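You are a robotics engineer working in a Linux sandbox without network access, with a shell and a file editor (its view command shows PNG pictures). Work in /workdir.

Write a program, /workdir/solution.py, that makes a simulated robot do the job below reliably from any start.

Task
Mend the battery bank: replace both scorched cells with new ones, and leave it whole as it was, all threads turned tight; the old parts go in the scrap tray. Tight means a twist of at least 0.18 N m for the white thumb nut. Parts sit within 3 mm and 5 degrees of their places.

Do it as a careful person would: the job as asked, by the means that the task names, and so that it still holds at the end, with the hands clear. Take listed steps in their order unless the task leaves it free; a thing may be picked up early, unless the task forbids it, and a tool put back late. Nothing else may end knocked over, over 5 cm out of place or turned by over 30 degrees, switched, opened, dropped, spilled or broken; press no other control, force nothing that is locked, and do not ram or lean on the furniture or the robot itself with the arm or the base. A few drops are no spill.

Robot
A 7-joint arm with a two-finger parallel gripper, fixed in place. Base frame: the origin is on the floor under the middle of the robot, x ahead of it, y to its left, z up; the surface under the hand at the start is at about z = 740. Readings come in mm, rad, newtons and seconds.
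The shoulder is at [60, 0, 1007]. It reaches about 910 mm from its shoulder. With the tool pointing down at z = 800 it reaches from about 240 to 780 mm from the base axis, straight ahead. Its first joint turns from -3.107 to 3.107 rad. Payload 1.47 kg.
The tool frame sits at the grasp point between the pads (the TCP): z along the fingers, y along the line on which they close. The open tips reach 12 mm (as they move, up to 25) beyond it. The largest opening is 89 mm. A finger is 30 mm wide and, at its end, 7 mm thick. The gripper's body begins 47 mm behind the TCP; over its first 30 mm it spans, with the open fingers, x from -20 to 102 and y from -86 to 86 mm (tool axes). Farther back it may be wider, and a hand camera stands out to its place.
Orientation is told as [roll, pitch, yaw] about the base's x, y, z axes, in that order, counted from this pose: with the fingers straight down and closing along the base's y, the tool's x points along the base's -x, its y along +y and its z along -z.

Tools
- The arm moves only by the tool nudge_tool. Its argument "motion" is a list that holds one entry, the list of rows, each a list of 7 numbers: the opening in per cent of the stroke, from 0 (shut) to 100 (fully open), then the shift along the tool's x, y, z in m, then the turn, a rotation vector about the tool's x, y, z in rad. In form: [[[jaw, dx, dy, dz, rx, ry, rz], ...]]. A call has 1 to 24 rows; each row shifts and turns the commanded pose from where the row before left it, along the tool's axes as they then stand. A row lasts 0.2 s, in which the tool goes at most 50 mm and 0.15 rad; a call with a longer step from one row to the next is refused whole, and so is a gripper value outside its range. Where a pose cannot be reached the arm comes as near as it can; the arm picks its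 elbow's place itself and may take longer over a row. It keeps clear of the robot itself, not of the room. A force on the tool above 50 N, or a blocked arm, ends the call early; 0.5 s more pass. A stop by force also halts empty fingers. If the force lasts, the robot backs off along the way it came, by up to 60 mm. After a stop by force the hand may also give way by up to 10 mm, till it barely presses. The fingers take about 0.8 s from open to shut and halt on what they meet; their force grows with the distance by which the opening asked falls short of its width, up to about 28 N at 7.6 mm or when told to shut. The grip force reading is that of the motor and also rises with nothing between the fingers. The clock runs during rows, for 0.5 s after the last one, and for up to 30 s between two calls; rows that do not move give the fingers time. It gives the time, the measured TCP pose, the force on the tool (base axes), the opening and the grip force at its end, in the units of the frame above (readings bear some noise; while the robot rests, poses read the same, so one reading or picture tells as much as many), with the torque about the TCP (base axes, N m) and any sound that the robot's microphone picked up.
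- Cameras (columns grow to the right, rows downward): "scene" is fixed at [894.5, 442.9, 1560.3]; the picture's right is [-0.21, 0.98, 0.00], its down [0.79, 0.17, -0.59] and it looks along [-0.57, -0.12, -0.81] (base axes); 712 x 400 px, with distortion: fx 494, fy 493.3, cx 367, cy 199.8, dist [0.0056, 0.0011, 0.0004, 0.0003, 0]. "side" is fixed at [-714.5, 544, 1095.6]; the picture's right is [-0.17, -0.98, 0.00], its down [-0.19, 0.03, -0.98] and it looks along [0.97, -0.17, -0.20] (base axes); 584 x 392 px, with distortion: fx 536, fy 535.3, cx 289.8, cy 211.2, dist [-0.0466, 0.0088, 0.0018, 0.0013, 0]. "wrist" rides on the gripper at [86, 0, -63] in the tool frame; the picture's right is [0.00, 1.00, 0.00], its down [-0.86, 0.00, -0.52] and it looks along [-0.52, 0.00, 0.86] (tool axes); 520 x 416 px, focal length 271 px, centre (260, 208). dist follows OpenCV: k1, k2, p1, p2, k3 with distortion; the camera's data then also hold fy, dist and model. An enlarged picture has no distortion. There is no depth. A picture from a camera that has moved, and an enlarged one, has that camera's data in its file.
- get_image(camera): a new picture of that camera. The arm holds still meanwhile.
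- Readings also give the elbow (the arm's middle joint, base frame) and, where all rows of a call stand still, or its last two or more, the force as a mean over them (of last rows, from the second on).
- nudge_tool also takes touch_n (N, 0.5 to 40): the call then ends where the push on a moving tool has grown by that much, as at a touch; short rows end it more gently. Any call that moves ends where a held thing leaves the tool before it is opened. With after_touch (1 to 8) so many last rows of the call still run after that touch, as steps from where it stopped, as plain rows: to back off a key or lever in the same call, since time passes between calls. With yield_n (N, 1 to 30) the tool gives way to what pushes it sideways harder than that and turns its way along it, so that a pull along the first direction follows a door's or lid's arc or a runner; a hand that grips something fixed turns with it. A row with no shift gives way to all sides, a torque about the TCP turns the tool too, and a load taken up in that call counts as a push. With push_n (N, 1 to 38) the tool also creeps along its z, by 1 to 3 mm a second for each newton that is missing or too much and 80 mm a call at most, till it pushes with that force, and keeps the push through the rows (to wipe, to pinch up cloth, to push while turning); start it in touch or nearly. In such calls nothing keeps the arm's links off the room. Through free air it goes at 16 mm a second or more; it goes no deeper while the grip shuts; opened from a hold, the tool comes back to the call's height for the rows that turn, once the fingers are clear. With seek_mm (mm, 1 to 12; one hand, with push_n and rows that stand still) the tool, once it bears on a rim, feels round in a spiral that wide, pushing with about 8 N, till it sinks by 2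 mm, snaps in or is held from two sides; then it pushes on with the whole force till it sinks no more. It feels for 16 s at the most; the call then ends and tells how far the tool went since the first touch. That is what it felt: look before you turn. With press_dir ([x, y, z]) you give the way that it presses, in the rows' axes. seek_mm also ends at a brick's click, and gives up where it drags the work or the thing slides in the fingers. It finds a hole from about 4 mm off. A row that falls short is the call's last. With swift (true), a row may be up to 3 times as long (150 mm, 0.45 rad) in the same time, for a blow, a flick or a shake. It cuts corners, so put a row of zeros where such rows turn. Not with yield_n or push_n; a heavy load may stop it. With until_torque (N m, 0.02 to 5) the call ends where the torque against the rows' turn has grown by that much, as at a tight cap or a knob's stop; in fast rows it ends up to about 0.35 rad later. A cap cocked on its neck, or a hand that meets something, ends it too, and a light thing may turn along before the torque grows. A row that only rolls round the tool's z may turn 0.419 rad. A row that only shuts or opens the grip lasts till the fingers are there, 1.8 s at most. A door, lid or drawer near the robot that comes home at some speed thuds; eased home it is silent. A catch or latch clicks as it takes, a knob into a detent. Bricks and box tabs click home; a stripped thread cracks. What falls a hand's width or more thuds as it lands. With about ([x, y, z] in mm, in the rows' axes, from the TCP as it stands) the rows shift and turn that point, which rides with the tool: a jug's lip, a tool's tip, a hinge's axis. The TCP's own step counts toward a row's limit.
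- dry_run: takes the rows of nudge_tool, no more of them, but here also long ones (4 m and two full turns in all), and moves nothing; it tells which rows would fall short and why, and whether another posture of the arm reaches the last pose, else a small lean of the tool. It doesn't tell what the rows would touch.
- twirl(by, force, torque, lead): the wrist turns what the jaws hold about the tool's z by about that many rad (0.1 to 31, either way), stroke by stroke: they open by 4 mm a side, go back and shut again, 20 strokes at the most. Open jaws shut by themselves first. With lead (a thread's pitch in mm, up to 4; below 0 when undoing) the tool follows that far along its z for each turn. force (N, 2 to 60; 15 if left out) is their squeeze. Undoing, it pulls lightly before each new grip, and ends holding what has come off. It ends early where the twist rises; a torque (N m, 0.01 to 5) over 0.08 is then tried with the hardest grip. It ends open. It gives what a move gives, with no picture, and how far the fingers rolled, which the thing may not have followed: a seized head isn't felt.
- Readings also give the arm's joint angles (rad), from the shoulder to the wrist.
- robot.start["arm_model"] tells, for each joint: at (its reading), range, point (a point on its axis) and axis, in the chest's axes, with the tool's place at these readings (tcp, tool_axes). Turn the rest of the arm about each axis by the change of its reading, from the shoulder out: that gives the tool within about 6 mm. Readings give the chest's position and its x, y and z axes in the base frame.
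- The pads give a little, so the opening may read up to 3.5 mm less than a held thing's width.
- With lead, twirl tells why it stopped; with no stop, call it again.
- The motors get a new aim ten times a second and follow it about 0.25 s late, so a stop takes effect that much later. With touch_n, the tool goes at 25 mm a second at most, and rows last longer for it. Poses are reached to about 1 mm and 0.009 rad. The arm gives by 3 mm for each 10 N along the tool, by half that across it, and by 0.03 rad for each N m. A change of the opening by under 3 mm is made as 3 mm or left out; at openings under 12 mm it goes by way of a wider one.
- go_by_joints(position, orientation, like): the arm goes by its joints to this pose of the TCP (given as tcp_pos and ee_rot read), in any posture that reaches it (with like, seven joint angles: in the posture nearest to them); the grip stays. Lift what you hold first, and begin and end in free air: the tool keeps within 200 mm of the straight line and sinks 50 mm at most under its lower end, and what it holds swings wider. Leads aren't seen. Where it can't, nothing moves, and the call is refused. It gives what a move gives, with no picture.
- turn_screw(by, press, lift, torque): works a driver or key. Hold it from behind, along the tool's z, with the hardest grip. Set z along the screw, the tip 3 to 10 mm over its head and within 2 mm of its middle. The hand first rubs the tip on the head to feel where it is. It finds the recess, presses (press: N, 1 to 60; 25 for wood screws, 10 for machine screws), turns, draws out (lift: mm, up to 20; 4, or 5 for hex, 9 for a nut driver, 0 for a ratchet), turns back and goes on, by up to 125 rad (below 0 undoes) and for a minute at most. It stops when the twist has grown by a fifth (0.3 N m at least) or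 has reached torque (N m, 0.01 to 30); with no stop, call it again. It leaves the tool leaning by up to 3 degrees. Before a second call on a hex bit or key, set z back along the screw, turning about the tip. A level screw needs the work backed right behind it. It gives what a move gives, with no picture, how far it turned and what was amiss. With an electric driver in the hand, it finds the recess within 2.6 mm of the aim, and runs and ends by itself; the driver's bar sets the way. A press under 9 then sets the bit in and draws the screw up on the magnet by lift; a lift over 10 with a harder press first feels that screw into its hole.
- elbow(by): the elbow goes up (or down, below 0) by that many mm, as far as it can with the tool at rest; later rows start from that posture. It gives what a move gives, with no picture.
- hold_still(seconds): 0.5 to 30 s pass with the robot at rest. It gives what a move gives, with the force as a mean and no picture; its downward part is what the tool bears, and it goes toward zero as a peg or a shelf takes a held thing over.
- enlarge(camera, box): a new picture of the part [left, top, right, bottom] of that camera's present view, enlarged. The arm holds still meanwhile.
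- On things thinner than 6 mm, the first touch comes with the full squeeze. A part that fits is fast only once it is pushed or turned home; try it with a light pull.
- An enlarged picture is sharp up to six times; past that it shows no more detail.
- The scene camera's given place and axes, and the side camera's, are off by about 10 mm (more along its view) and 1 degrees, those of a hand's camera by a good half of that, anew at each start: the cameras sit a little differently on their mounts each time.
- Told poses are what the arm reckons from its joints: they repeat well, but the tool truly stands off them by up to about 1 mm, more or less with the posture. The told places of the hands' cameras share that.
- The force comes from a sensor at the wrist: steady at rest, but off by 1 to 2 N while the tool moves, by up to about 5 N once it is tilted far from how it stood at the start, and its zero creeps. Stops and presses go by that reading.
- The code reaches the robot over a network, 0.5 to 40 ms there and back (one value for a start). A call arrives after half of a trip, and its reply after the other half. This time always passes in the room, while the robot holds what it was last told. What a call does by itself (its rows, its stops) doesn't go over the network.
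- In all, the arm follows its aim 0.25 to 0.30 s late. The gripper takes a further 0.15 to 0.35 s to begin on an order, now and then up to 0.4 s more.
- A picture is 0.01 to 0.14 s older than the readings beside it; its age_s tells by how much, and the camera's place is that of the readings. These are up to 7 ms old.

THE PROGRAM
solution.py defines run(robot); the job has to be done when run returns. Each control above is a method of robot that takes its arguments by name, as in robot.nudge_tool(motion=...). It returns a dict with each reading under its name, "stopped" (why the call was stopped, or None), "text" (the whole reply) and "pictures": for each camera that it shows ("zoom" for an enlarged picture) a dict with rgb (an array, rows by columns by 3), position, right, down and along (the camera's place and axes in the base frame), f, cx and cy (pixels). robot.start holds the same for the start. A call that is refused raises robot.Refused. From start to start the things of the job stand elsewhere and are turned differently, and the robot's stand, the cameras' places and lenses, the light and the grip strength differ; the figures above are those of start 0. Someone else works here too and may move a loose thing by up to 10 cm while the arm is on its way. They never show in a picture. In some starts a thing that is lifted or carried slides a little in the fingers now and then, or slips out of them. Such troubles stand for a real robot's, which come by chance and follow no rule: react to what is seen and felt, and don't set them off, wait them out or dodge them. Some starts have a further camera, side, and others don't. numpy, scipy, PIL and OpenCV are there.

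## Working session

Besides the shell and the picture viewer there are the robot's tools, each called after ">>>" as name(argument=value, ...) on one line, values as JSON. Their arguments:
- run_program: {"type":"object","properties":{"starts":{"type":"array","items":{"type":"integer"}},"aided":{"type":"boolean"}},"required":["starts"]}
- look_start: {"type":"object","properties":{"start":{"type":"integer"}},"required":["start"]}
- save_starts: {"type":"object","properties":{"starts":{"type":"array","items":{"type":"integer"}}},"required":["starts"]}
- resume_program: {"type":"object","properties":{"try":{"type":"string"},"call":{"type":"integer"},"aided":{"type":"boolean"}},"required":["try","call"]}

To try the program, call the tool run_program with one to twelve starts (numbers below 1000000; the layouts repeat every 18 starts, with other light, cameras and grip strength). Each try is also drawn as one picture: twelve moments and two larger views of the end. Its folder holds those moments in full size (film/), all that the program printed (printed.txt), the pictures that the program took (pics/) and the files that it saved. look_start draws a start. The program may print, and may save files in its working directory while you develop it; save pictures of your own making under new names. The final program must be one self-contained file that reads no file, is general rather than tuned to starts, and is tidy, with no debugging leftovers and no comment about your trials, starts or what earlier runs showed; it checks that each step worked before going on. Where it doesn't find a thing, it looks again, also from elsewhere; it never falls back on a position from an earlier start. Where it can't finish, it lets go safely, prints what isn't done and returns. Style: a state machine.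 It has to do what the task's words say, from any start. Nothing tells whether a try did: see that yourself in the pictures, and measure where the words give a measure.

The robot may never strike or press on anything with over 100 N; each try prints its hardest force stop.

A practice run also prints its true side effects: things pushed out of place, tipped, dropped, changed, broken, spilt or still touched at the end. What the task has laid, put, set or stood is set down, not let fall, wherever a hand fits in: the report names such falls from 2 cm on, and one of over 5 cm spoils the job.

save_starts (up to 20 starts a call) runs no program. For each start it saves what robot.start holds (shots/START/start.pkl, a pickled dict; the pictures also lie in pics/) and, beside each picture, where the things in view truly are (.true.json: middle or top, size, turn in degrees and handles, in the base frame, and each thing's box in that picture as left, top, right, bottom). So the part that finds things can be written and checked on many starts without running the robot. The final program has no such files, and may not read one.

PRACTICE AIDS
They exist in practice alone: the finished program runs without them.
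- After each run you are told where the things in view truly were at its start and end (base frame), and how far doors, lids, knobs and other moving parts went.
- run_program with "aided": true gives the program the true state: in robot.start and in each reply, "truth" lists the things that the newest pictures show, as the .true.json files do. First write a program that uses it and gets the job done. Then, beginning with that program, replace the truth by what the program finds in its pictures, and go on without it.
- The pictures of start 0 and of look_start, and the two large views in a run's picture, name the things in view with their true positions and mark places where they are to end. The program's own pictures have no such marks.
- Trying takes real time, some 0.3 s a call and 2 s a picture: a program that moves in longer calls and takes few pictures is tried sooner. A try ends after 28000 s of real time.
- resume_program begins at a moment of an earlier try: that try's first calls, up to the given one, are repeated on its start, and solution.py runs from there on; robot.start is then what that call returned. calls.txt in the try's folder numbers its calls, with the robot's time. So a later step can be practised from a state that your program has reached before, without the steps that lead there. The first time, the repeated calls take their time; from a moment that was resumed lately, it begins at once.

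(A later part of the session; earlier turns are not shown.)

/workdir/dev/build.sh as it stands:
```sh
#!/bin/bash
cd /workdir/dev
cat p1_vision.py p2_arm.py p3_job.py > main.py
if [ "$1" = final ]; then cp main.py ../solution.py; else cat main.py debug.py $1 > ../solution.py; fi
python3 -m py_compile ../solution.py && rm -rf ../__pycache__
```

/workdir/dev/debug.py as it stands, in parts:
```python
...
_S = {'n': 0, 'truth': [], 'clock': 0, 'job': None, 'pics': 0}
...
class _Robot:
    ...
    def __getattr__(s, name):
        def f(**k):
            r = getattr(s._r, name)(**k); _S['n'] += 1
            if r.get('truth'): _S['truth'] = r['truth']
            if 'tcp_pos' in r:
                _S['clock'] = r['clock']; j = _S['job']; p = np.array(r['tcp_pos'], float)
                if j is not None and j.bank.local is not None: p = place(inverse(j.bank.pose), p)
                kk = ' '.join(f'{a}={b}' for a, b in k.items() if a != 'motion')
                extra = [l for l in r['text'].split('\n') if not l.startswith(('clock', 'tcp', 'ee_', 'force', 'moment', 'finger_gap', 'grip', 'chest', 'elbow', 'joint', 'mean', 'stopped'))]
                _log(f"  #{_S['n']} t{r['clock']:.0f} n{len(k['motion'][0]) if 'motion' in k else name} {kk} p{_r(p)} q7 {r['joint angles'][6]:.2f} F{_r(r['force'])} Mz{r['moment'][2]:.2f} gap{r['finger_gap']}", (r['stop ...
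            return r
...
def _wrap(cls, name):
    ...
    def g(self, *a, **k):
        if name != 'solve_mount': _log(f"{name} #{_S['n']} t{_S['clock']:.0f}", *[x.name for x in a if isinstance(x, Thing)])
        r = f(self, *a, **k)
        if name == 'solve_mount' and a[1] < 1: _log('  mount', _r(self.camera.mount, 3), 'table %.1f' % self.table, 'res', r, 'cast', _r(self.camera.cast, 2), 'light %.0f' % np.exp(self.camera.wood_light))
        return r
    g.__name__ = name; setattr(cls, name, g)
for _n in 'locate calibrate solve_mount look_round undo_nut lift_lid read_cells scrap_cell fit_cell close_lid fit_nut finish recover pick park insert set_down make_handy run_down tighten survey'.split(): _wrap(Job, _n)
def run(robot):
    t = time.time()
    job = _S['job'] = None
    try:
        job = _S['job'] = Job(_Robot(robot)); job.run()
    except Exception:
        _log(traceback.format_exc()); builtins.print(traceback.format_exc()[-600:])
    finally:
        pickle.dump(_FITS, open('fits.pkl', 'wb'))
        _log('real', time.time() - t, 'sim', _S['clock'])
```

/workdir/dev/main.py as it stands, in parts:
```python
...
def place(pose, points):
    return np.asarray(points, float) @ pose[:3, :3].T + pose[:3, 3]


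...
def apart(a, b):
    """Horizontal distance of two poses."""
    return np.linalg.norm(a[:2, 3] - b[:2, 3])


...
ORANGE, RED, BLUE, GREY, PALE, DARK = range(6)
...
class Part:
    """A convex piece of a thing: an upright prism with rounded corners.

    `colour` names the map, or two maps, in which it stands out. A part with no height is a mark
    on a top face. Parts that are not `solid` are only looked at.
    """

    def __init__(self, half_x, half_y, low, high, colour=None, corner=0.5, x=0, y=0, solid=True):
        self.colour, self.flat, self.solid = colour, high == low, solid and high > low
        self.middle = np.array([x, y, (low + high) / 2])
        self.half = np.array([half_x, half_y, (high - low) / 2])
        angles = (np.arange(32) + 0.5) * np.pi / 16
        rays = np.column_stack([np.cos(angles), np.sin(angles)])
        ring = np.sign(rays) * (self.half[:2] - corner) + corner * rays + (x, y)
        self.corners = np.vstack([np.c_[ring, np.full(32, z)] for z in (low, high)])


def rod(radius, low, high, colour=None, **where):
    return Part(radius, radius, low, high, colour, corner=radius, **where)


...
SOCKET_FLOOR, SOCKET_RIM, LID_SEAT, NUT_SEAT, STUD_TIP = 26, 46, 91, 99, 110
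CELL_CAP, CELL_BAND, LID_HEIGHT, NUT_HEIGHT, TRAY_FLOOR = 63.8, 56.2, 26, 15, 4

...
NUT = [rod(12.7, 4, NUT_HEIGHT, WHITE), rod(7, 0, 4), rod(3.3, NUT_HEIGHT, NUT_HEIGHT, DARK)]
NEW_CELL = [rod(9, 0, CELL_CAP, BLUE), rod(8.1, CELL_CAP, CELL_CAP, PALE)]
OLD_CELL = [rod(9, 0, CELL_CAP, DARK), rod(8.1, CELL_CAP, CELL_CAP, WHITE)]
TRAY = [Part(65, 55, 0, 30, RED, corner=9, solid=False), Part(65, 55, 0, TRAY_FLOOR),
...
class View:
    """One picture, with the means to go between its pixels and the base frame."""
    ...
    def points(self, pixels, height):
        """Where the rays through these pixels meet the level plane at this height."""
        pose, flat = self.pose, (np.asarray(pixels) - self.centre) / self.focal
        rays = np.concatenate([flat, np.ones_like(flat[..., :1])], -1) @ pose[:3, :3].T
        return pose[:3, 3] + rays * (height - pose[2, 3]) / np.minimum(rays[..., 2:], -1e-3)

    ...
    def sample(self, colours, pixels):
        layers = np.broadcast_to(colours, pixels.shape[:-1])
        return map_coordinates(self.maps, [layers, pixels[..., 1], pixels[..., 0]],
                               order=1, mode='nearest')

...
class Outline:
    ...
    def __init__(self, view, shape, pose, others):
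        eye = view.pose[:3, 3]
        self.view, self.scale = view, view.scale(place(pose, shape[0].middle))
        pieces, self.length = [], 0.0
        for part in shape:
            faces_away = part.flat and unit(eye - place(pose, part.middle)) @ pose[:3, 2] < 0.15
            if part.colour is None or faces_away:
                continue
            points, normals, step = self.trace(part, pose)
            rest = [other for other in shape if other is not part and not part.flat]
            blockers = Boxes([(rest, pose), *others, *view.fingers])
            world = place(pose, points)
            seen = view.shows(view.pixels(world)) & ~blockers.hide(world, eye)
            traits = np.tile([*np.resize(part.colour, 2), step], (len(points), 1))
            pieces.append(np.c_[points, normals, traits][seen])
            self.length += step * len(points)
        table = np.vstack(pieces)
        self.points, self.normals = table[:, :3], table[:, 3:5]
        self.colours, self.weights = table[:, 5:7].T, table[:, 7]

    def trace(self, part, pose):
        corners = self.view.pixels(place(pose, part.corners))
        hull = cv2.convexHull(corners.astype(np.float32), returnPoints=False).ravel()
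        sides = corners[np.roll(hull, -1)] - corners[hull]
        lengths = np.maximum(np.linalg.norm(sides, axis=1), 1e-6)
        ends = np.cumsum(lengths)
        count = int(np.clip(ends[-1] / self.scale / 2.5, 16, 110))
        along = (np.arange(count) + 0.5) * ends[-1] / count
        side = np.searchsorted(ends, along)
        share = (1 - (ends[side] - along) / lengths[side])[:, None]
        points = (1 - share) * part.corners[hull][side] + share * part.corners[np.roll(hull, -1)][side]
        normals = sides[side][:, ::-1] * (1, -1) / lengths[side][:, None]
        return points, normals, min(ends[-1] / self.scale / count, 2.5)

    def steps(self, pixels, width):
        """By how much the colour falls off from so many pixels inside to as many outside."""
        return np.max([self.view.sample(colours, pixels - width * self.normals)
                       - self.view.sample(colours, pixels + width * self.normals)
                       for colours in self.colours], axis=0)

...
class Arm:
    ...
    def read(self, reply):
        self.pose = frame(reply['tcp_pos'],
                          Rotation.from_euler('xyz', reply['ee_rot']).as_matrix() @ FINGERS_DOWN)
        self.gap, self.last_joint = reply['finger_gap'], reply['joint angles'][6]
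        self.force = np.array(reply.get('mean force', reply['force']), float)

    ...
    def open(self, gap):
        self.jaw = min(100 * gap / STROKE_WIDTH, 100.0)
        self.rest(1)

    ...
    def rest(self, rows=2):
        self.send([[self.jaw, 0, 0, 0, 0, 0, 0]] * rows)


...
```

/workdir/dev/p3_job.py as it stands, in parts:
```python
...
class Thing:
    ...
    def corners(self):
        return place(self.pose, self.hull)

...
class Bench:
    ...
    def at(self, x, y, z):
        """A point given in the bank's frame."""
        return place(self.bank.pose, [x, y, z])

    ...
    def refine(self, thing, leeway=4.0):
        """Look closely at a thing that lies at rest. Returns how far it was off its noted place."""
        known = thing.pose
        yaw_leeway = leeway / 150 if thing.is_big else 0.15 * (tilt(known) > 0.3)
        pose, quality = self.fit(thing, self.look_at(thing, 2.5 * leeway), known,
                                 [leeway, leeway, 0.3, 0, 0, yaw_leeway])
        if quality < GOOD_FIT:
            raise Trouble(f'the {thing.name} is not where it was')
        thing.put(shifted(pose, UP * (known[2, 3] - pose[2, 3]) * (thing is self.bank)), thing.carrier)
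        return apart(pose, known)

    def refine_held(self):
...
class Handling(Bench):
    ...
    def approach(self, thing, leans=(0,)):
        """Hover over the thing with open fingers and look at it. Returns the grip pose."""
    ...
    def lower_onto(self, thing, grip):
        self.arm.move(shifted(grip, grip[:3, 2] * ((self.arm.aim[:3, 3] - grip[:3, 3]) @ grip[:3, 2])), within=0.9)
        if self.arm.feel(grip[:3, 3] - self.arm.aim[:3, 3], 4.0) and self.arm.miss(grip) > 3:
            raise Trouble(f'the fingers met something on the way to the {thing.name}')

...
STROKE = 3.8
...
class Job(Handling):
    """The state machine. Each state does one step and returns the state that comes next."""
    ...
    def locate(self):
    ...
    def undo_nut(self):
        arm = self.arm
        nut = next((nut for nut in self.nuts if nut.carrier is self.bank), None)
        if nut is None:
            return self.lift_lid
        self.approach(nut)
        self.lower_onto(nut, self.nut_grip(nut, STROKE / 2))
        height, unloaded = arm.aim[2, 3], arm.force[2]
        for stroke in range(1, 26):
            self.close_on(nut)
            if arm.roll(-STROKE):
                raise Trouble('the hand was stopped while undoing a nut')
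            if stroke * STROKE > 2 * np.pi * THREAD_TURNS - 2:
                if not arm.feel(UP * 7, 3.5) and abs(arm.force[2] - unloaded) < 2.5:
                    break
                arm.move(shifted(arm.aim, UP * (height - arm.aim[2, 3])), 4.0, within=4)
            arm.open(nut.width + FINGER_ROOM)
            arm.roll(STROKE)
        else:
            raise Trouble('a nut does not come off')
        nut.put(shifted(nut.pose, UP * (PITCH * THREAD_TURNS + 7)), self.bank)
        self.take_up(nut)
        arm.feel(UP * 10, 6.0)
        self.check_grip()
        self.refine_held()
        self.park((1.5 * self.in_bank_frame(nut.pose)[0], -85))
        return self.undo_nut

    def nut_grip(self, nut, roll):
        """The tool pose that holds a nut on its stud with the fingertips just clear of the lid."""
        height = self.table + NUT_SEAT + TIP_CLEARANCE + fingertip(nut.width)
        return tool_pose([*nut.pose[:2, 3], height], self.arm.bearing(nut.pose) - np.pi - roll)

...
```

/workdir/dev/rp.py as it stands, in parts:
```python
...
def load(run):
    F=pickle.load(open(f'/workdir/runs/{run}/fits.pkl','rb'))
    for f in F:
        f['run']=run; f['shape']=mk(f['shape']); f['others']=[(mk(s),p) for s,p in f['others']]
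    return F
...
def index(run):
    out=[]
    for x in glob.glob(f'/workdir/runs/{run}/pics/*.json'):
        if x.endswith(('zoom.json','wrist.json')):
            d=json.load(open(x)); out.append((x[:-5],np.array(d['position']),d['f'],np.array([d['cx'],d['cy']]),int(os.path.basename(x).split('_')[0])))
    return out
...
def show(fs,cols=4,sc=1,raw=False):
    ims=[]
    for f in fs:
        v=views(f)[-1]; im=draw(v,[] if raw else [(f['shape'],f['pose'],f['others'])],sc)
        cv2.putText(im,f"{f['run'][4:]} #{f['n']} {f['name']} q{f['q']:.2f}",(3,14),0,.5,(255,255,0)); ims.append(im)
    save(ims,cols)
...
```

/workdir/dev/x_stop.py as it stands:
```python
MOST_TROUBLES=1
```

>>> run_program(starts=[0,3], aided=true)

```text
start 0: the program ran to its end; ended at 306 s after 215 calls; force stops 0; side effects: none; picture: runs/016_start0/film.png
truly, at the start (base frame, mm): blue cell middle [378.0, 470.0, 798.0], turned -45.0 degrees; blue cell middle [566.0, 353.0, 772.0], turned 104.0 degrees; blue cell middle [414.0, 433.0, 798.0], turned -45.0 degrees; blue cell middle [433.0, 414.0, 798.0], turned -45.0 degrees; blue cell middle [622.0, 177.0, 772.0], turned 6.0 degrees; blue cell middle [470.0, 378.0, 798.0], turned -45.0 degrees; orange contact lid middle [424.0, 424.0, 844.0], turned -45.0 degrees; white thumb nut middle [354.0, 493.0, 846.0], turned -45.0 degrees; white thumb nut middle [493.0, 354.0, 846.0], turned -45.0 degrees; scorched cell middle [396.0, 451.0, 798.0], turned -45.0 degrees; scorched cell middle [451.0, 396.0, 798.0], turned -45.0 degrees; scrap tray top [268.0, 579.0, 744.0], turned -45.0 degrees; scrap tray middle [268.0, 579.0, 755.0], turned -45.0 degrees; white patch lead middle [47.0, 631.0, 742.0]; battery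 bank case middle [424.0, 424.0, 795.0], turned -45.0 degrees; yellow patch lead middle [125.0, 709.0, 742.0]
truly, at the end (base frame, mm): blue cell middle [378.0, 469.0, 798.0], turned -45.0 degrees; blue cell middle [566.0, 353.0, 772.0], turned 104.0 degrees; blue cell middle [414.0, 433.0, 798.0], turned -45.0 degrees; blue cell middle [433.0, 414.0, 798.0], turned -45.0 degrees; blue cell middle [622.0, 177.0, 772.0], turned 6.0 degrees; blue cell middle [470.0, 377.0, 798.0], turned -45.0 degrees; orange contact lid middle [346.0, 325.0, 753.0], turned -45.0 degrees; white thumb nut middle [251.0, 447.0, 747.0], turned -59.0 degrees; white thumb nut middle [467.0, 261.0, 747.0], turned -38.0 degrees; scorched cell middle [396.0, 451.0, 798.0], turned -45.0 degrees; scorched cell middle [451.0, 396.0, 798.0], turned -45.0 degrees; scrap tray top [268.0, 579.0, 744.0], turned -45.0 degrees; battery bank case middle [424.0, 423.0, 795.0], turned -45.0 degrees; scrap tray middle [268.0, 579.0, 755.0], turned -45.0 degrees; leaflet middle [645.0, 570.0, 873.0], turned -55.0 degrees; cell holder middle [579.0, 268.0, 750.0], turned -45.0 degrees
scrap_cell: the scorched cell is not where it was
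scrap_cell: the scorched cell is not where it was
The job is not finished: scorched cells not in the tray (2), new cells not in the bank (2), lid not on (1), nuts not tightened (2).

start 3: the program ran to its end; ended at 329 s after 222 calls; force stops 0; side effects: none; picture: runs/016_start3/film.png
truly, at the start (base frame, mm): blue cell middle [749.0, 65.0, 798.0], turned -90.0 degrees; blue cell middle [647.0, -62.0, 772.0], turned 144.0 degrees; blue cell middle [749.0, 13.0, 798.0], turned -90.0 degrees; blue cell middle [749.0, -13.0, 798.0], turned -90.0 degrees; blue cell middle [873.0, -162.0, 772.0], turned 130.0 degrees; blue cell middle [749.0, -65.0, 798.0], turned -90.0 degrees; orange contact lid middle [749.0, 0.0, 844.0], turned -90.0 degrees; white thumb nut middle [749.0, 98.0, 846.0], turned -90.0 degrees; white thumb nut middle [749.0, -98.0, 846.0], turned -90.0 degrees; scorched cell middle [749.0, 39.0, 798.0], turned -90.0 degrees; scorched cell middle [749.0, -39.0, 798.0], turned -90.0 degrees; scrap tray top [749.0, 220.0, 744.0], turned -90.0 degrees; scrap tray middle [749.0, 220.0, 755.0], turned -90.0 degrees; battery bank case middle [749.0, 0.0, 795.0], turned -90.0 degrees; white patch lead middle [629.0, 413.0, 742.0]
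truly, at the end (base frame, mm): blue cell middle [748.0, 65.0, 798.0], turned -90.0 degrees; blue cell middle [647.0, -62.0, 772.0], turned 144.0 degrees; blue cell middle [748.0, 13.0, 798.0], turned -90.0 degrees; blue cell middle [748.0, -13.0, 798.0], turned -90.0 degrees; blue cell middle [873.0, -162.0, 772.0], turned 130.0 degrees; blue cell middle [748.0, -65.0, 798.0], turned -90.0 degrees; orange contact lid middle [612.0, -240.0, 753.0], turned -90.0 degrees; white thumb nut middle [642.0, 154.0, 747.0], turned 120.0 degrees; white thumb nut middle [665.0, -147.0, 747.0], turned -81.0 degrees; scorched cell middle [748.0, 39.0, 798.0], turned -90.0 degrees; scorched cell middle [748.0, -39.0, 798.0], turned -90.0 degrees; scrap tray top [749.0, 220.0, 744.0], turned -90.0 degrees; battery bank case middle [748.0, 0.0, 795.0], turned -90.0 degrees; scrap tray middle [749.0, 220.0, 755.0], turned -90.0 degrees; cell holder middle [749.0, -220.0, 750.0], turned -90.0 degrees; leaflet middle [1073.0, 7.0, 873.0], turned -73.0 degrees
scrap_cell: the scorched cell is not where it was
scrap_cell: the scorched cell is not where it was
The job is not finished: scorched cells not in the tray (2), new cells not in the bank (2), lid not on (1), nuts not tightened (2).
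```

```bash
cd /workdir/dev; sed -n '/^lift_lid/,/^PRINT/p' ../runs/016_start0/log.txt | cut -c1-130; python3 - <<'E'
exec(open('/workdir/dev/rp.py').read())
fs=[]
for run in ('016_start0','016_start3'):
    F=load(run); i=[k for k,f in enumerate(F) if f['name']=='scorched cell'][0]; fs+=[F[i-1],F[i]]
show(fs,2,1.5)
E
```

```text
lift_lid #166 t255
pick #166 t255 lid
  #167 t256 n1  p[148.4,-84.9,72.9] q7 -1.80 F[0.2,-0.4,-0.5] Mz-0.01 gap28.3  
  #168 t257 n2  p[148.5,-85.0,122.3] q7 -1.81 F[0.2,-0.5,-0.2] Mz0.00 gap28.3  
  #169 t259 n6  p[-0.3,0.4,172.9] q7 -1.41 F[0.3,-0.5,-0.2] Mz-0.01 gap28.3  
  #170 t259 n1  p[0.1,0.2,173.0] q7 -1.42 F[0.1,-0.6,-0.4] Mz-0.01 gap28.3  
 FIT#171 refine battery bank q0.79 at[0.2,0.0,-0.2] tilt0.0 d[0.2,0.0,-0.2] ERR[0.3,-0.0,-0.2] ttilt 0 dyaw -0.0
 FIT#172 refine lid q0.80 at[0.1,0.2,90.7] tilt0.0 d[0.1,0.2,-0.3] ERR[0.3,0.2,-0.3] ttilt 0 dyaw -0.0
  #173 t260 n1  p[-0.1,0.2,173.0] q7 -1.42 F[0.2,-0.6,-0.4] Mz-0.01 gap28.3  
  #174 t263 n12 touch_n=4.0 p[0.5,0.3,125.6] q7 -1.40 F[0.1,-0.6,-0.4] Mz0.01 gap28.3  
  #175 t265 n1  p[0.5,0.2,125.5] q7 -1.40 F[-0.1,-0.6,-0.4] Mz0.00 gap14.1  
  #176 t267 n7 touch_n=6.0 p[0.4,0.2,153.5] q7 -1.40 F[0.2,-0.6,-1.4] Mz0.00 gap14.1  
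park #176 t267
set_down #176 t267
  #177 t268 n1  p[0.0,0.4,169.8] q7 -1.41 F[0.2,-0.6,-1.0] Mz0.01 gap14.1  
  #178 t269 n4  p[0.3,-72.2,168.9] q7 -1.44 F[0.2,-0.3,-1.2] Mz0.01 gap14.1  
  #179 t270 n4  p[0.4,-71.6,85.8] q7 -1.40 F[0.3,-0.3,-1.2] Mz0.02 gap14.1  
  #180 t271 n3  p[15.6,-125.6,85.1] q7 -1.47 F[0.2,-0.7,-1.5] Mz0.00 gap14.1  
  #181 t272 n2  p[15.6,-124.8,62.8] q7 -1.44 F[0.3,-0.5,-1.1] Mz0.01 gap14.1  
  #182 t275 n9 touch_n=3.0 p[15.6,-124.2,34.6] q7 -1.41 F[-0.2,-0.8,0.8] Mz0.03 gap14.1 stopped in row 9: the force on the tool ch
  #183 t276 n1  p[15.6,-124.2,34.6] q7 -1.41 F[0.1,-0.6,-0.1] Mz0.02 gap28.3  
  #184 t277 n4  p[15.2,-125.1,82.9] q7 -1.47 F[0.0,-0.7,-0.3] Mz0.00 gap28.3  
read_cells #184 t277
  #185 t278 n1  p[15.3,-125.2,109.6] q7 -1.49 F[0.0,-0.5,-0.1] Mz0.00 gap28.3  
  #186 t281 n12  p[-0.1,31.0,173.7] q7 0.13 F[0.5,-0.9,-0.5] Mz0.00 gap28.3  
  #187 t282 n1  p[0.0,29.2,175.3] q7 0.13 F[0.1,-0.5,-0.2] Mz0.01 gap28.3  
scrap_cell #188 t282
pick #188 t282 scorched cell
  #189 t283 n1  p[-0.0,29.4,175.4] q7 0.13 F[-0.1,-0.5,-0.2] Mz0.00 gap32.5  
  #190 t286 n12  p[-39.3,-0.4,147.1] q7 -1.28 F[0.4,-0.3,0.1] Mz0.01 gap32.5  
  #191 t287 n1  p[-38.4,0.4,145.8] q7 -1.28 F[0.3,-0.4,-0.1] Mz0.01 gap32.5  
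 FIT#192 refine battery bank q0.96 at[-0.1,0.2,0.1] tilt0.0 d[-0.1,0.2,0.1] ERR[0.2,0.2,0.1] ttilt 0 dyaw -0.1
 FIT#193 refine scorched cell q0.16 at[-38.7,-0.1,26.0] tilt0.0 d[0.3,-0.1,0.0] ERR[1.1,0.2,0.5] ttilt 0
PRINT scrap_cell: the scorched cell is not where it was
```

View /tmp/m.png

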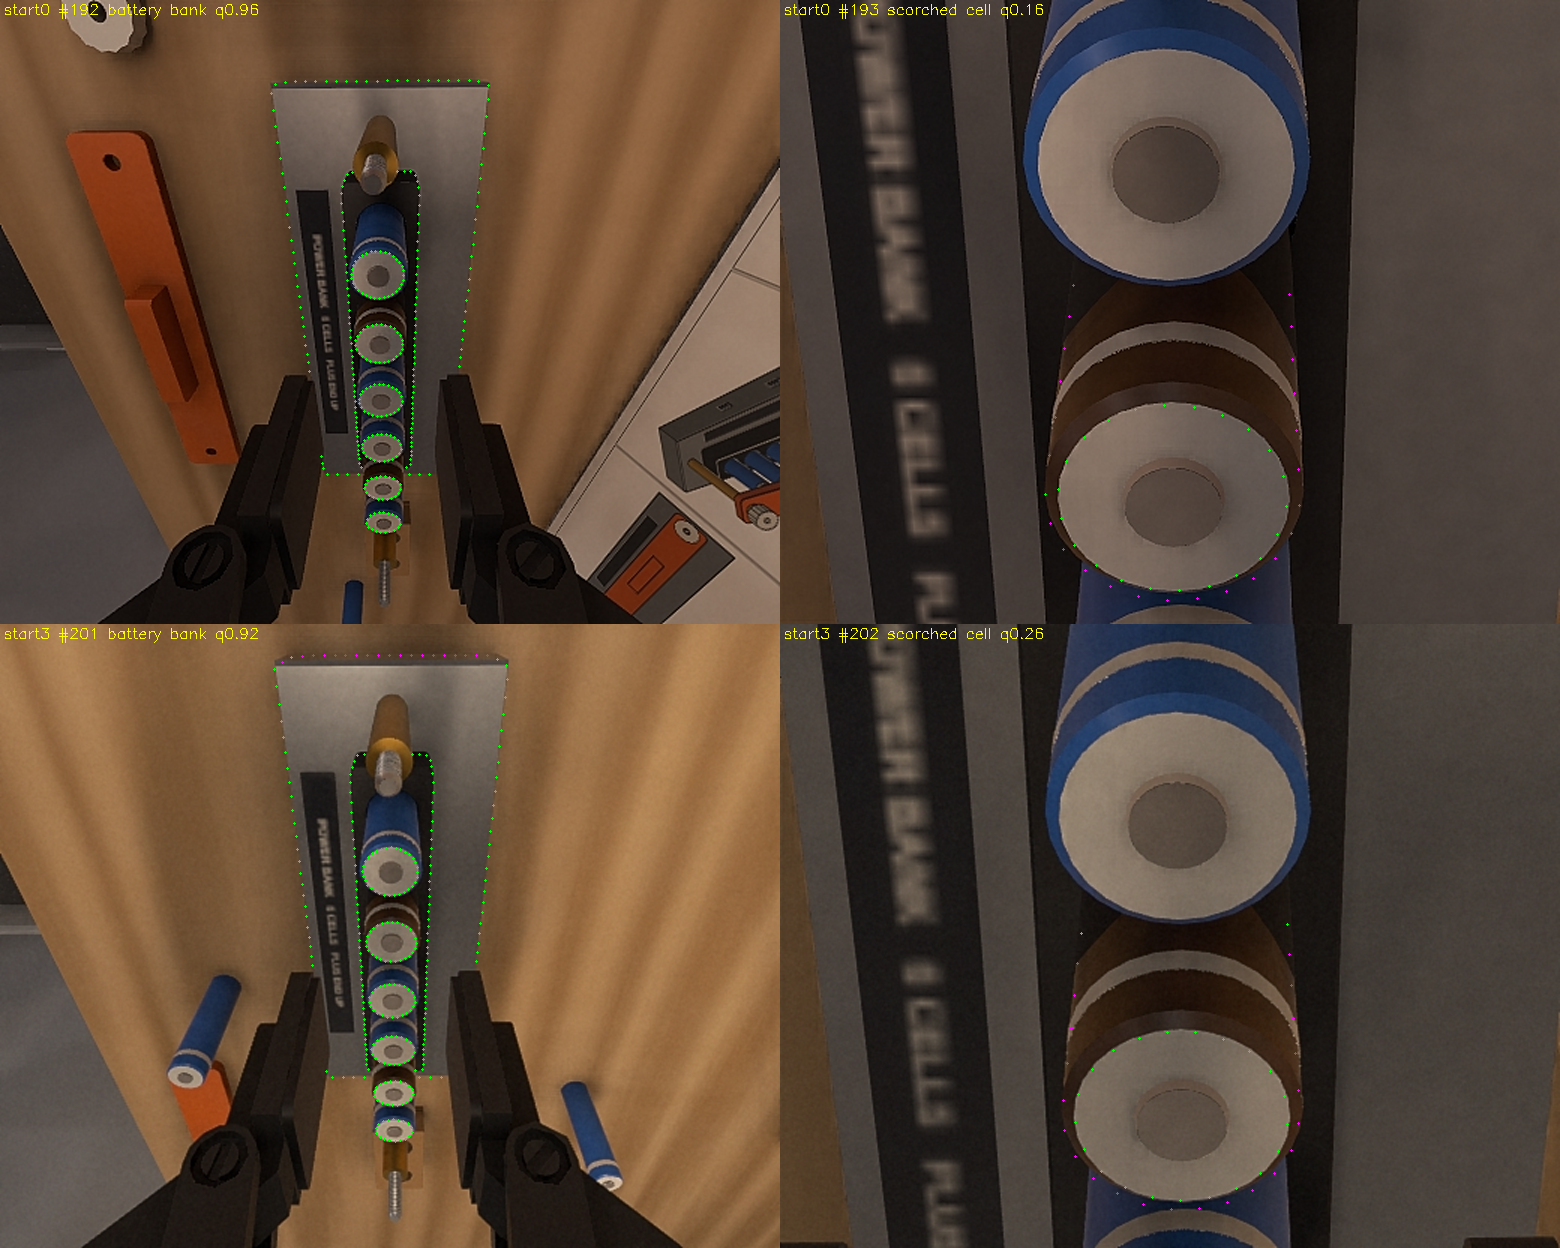

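```bash
cd /workdir/dev && python3 - <<'E'
s=open('p1_vision.py').read()
s=s.replace('''    on a top face. Parts that are not `solid` are only looked at.
    """

    def __init__(self, half_x, half_y, low, high, colour=None, corner=0.5, x=0, y=0, solid=True):
        self.colour, self.flat, self.solid = colour, high == low, solid and high > low
''','''    on a top face. Parts that are not `solid` are only looked at. Without `rim`, the top edge is
    left out of the outline.
    """

    def __init__(self, half_x, half_y, low, high, colour=None, corner=0.5, x=0, y=0, solid=True, rim=True):
        self.colour, self.flat, self.solid, self.rim = colour, high == low, solid and high > low, rim
''')
s=s.replace("rod(9, 0, CELL_CAP, BLUE)","rod(9, 0, CELL_CAP, BLUE, rim=False)").replace("rod(9, 0, CELL_CAP, DARK)","rod(9, 0, CELL_CAP, DARK, rim=False)")
s=s.replace("CELL_CAP, CELL_BAND, LID_HEIGHT, NUT_HEIGHT, TRAY_FLOOR = 63.8,","CELL_CAP, CELL_BAND, LID_HEIGHT, NUT_HEIGHT, TRAY_FLOOR = 64.0,")
s=s.replace('''        return points, normals, min(ends[-1] / self.scale / count, 2.5)''','''        kept = part.rim | (points[:, 2] < part.corners[-1, 2] - 1)
        return points[kept], normals[kept], min(ends[-1] / self.scale / count, 2.5)''')
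s=s.replace("        pieces, self.length = [], 0.0","        pieces, self.length = [], 1e-6")
s=s.replace("return np.max([self.view.sample(colours","return np.max([self.view.sample(colours")
open('p1_vision.py','w').write(s)
s=open('p3_job.py').read()
s=s.replace('''            known = thing.pose
            if thing.carrier is self.bank:
                self.refine(self.bank)
            if self.refine(thing, 1.5 if thing.carrier is self.bank else 4.0) < 5:
                return''','''            known = thing.pose
            if thing.carrier is self.bank:
                self.refine(self.bank)
            else:
                self.refine(thing)
            if apart(known, thing.pose) < 5:
                return''')
s=s.replace('''        """Look closely at a thing that lies at rest. Returns how far it was off its noted place."""''','''        """Look closely at a thing that lies at rest, and put its noted place right."""''')
s=s.replace("        return apart(pose, known)\n","")
s=s.replace('''        self.approach(nut)
        self.lower_onto(nut, self.nut_grip(nut, STROKE / 2))
''','''        self.reach_for_nut(nut, STROKE / 2)
''').replace('''            self.approach(nut)
            self.lower_onto(nut, self.nut_grip(nut, -STROKE / 2))
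''','''            self.reach_for_nut(nut, -STROKE / 2)
''').replace('''    def nut_grip(self, nut, roll):''','''    def reach_for_nut(self, nut, roll):
        """Bring the open fingers round a nut that is on its stud."""
        self.approach(nut)
        self.refine(nut, 1.5)
        self.lower_onto(nut, self.nut_grip(nut, roll))

    def nut_grip(self, nut, roll):''')
open('p3_job.py','w').write(s)
s=open('debug.py').read()
s=s.replace('''(r['stopped'] or '')[:60].replace('the force on the tool changed by as much as was asked', 'TOUCH')''','''(r['stopped'] or '').replace('the force on the tool changed by as much as was asked', 'TOUCH').split('; the commanded')[0].split(': ', 1)[-1][:110]''')
s=s.replace('''        r = f(self, *a, **k)
''','''        if name in _STATES and name not in ('locate', 'calibrate', 'recover'): _dump(self, name)
        r = f(self, *a, **k)
''')
s=s.replace('''for _n in 'locate calibrate solve_mount look_round undo_nut lift_lid read_cells scrap_cell fit_cell close_lid fit_nut finish recover pick''','''_STATES = 'locate calibrate look_round undo_nut lift_lid read_cells scrap_cell fit_cell close_lid fit_nut finish recover'.split()
_DUMPS = {}; RESUME = None
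def _all(j): return [j.bank, j.tray, *j.parts, j.arm]
def _dump(j, name):
    A = _all(j)
    _DUMPS[_S['n']] = dict(state=name, things=[(None if t.carrier is None else A.index(t.carrier), t.local, t.last_pose, t.tight) for t in A[:-1]], cam=dict(j.camera.__dict__), table=j.table, aim=j.arm.aim, jaw=j.arm.jaw,
        over=[dict(rgb=v.rgb, f=v.focal, cx=v.centre[0] + .5, cy=v.centre[1] + .5, position=v.told[:3, 3], right=v.told[:3, 0], down=v.told[:3, 1], along=v.told[:3, 2]) for v in j.overviews])
def _restore(j, run, n):
    d = pickle.load(open(f'/workdir/runs/{run}/dumps.pkl', 'rb'))[n]; A = _all(j); _S['n'] = n
    for t, (c, t.local, t.last_pose, t.tight) in zip(A, d['things']): t.carrier = None if c is None else A[c]
    j.camera.__dict__.update(d['cam']); j.table = d['table']; j.arm.aim = d['aim']; j.arm.jaw = d['jaw']; j.overviews = [View(p, j.camera) for p in d['over']]
    return d['state']
for _n in _STATES + 'solve_mount pick''')
s=s.replace('''        job = _S['job'] = Job(_Robot(robot)); job.run()''','''        rb = _Robot(robot)
        if RESUME:
            s0 = pickle.load(open(f"/workdir/runs/{RESUME[0]}/start.pkl", 'rb')); now = rb.start; rb.start = s0
        else: pickle.dump({k: v for k, v in robot.start.items()}, open('start.pkl', 'wb'))
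        job = _S['job'] = Job(rb)
        if RESUME:
            pickle.dump(s0, open('start.pkl', 'wb')); job.arm.read(robot.hold_still(seconds=0.5)); st = _restore(job, *RESUME[:2]); _S['n'] += 1
            job.locate = getattr(job, RESUME[2] if len(RESUME) > 2 else st)
            job.locate, first = Job.locate.__get__(job), job.locate; job.first_state = first
        job.run()''')
s=s.replace("        pickle.dump(_FITS, open('fits.pkl', 'wb'))","        pickle.dump(_FITS, open('fits.pkl', 'wb')); pickle.dump(_DUMPS, open('dumps.pkl', 'wb'))")
open('debug.py','w').write(s)
s=open('build.sh').read()
s=s.replace("cat main.py debug.py $1 > ../solution.py","sed \"s/state, troubles = self.locate, 0/state, troubles = getattr(self, 'first_state', self.locate), 0/\" main.py | cat - debug.py $1 > ../solution.py")
open('build.sh','w').write(s)
E
./build.sh x_stop.py
```

```text
(no output)
```

>>> run_program(starts=[0,3], aided=true)

```text
start 0: the program ran to its end; ended at 463 s after 331 calls; force stops 0; side effects: none; picture: runs/017_start0/film.png
truly, at the start (base frame, mm): blue cell middle [378.0, 470.0, 798.0], turned -45.0 degrees; blue cell middle [566.0, 353.0, 772.0], turned 104.0 degrees; blue cell middle [414.0, 433.0, 798.0], turned -45.0 degrees; blue cell middle [433.0, 414.0, 798.0], turned -45.0 degrees; blue cell middle [622.0, 177.0, 772.0], turned 6.0 degrees; blue cell middle [470.0, 378.0, 798.0], turned -45.0 degrees; orange contact lid middle [424.0, 424.0, 844.0], turned -45.0 degrees; white thumb nut middle [354.0, 493.0, 846.0], turned -45.0 degrees; white thumb nut middle [493.0, 354.0, 846.0], turned -45.0 degrees; scorched cell middle [396.0, 451.0, 798.0], turned -45.0 degrees; scorched cell middle [451.0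, 396.0, 798.0], turned -45.0 degrees; scrap tray top [268.0, 579.0, 744.0], turned -45.0 degrees; scrap tray middle [268.0, 579.0, 755.0], turned -45.0 degrees; white patch lead middle [47.0, 631.0, 742.0]; battery bank case middle [424.0, 424.0, 795.0], turned -45.0 degrees; yellow patch lead middle [125.0, 709.0, 742.0]
truly, at the end (base frame, mm): blue cell middle [377.0, 469.0, 798.0], turned -45.0 degrees; blue cell middle [396.0, 451.0, 798.0], turned 103.0 degrees; blue cell middle [414.0, 432.0, 798.0], turned -45.0 degrees; blue cell middle [432.0, 413.0, 798.0], turned -45.0 degrees; blue cell middle [451.0, 395.0, 798.0], turned 7.0 degrees; blue cell middle [469.0, 376.0, 798.0], turned -45.0 degrees; orange contact lid middle [520.0, 134.0, 753.0], turned -45.0 degrees; white thumb nut middle [243.0, 455.0, 747.0], turned -60.0 degrees; white thumb nut middle [469.0, 258.0, 747.0], turned -38.0 degrees; scorched cell middle [285.0, 563.0, 776.0], turned -45.0 degrees; scorched cell middle [252.0, 595.0, 776.0], turned -45.0 degrees; scrap tray top [268.0, 579.0, 744.0], turned -45.0 degrees; cell holder middle [579.0, 268.0, 750.0], turned -45.0 degrees; battery bank case middle [423.0, 423.0, 795.0], turned -45.0 degrees; leaflet middle [645.0, 570.0, 873.0], turned -55.0 degrees
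close_lid: the battery bank is not where it was
close_lid: the battery bank is not where it was
The job is not finished: lid not on (1), nuts not tightened (2).

start 3: the program ran to its end; ended at 516 s after 355 calls; force stops 0; side effects: none; picture: runs/017_start3/film.png
truly, at the start (base frame, mm): blue cell middle [749.0, 65.0, 798.0], turned -90.0 degrees; blue cell middle [647.0, -62.0, 772.0], turned 144.0 degrees; blue cell middle [749.0, 13.0, 798.0], turned -90.0 degrees; blue cell middle [749.0, -13.0, 798.0], turned -90.0 degrees; blue cell middle [873.0, -162.0, 772.0], turned 130.0 degrees; blue cell middle [749.0, -65.0, 798.0], turned -90.0 degrees; orange contact lid middle [749.0, 0.0, 844.0], turned -90.0 degrees; white thumb nut middle [749.0, 98.0, 846.0], turned -90.0 degrees; white thumb nut middle [749.0, -98.0, 846.0], turned -90.0 degrees; scorched cell middle [749.0, 39.0, 798.0], turned -90.0 degrees; scorched cell middle [749.0, -39.0, 798.0], turned -90.0 degrees; scrap tray top [749.0, 220.0, 744.0], turned -90.0 degrees; scrap tray middle [749.0, 220.0, 755.0], turned -90.0 degrees; battery bank case middle [749.0, 0.0, 795.0], turned -90.0 degrees; white patch lead middle [629.0, 413.0, 742.0]
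truly, at the end (base frame, mm): blue cell middle [748.0, 65.0, 798.0], turned -90.0 degrees; blue cell middle [748.0, -39.0, 798.0], turned 144.0 degrees; blue cell middle [748.0, 13.0, 798.0], turned -90.0 degrees; blue cell middle [748.0, -13.0, 798.0], turned -90.0 degrees; blue cell middle [748.0, 39.0, 798.0], turned 159.0 degrees; blue cell middle [748.0, -65.0, 798.0], turned -90.0 degrees; orange contact lid middle [612.0, -272.0, 753.0], turned -90.0 degrees; white thumb nut middle [643.0, 153.0, 747.0], turned -98.0 degrees; white thumb nut middle [663.0, -147.0, 747.0], turned -81.0 degrees; scorched cell middle [737.0, 197.0, 776.0], turned -90.0 degrees; scorched cell middle [727.0, 243.0, 776.0], turned -91.0 degrees; scrap tray top [749.0, 220.0, 744.0], turned -90.0 degrees; cell holder middle [749.0, -220.0, 750.0], turned -90.0 degrees; battery bank case middle [748.0, 0.0, 795.0], turned -90.0 degrees
close_lid: the battery bank is not where it was
close_lid: the battery bank is not where it was
The job is not finished: lid not on (1), nuts not tightened (2).
```

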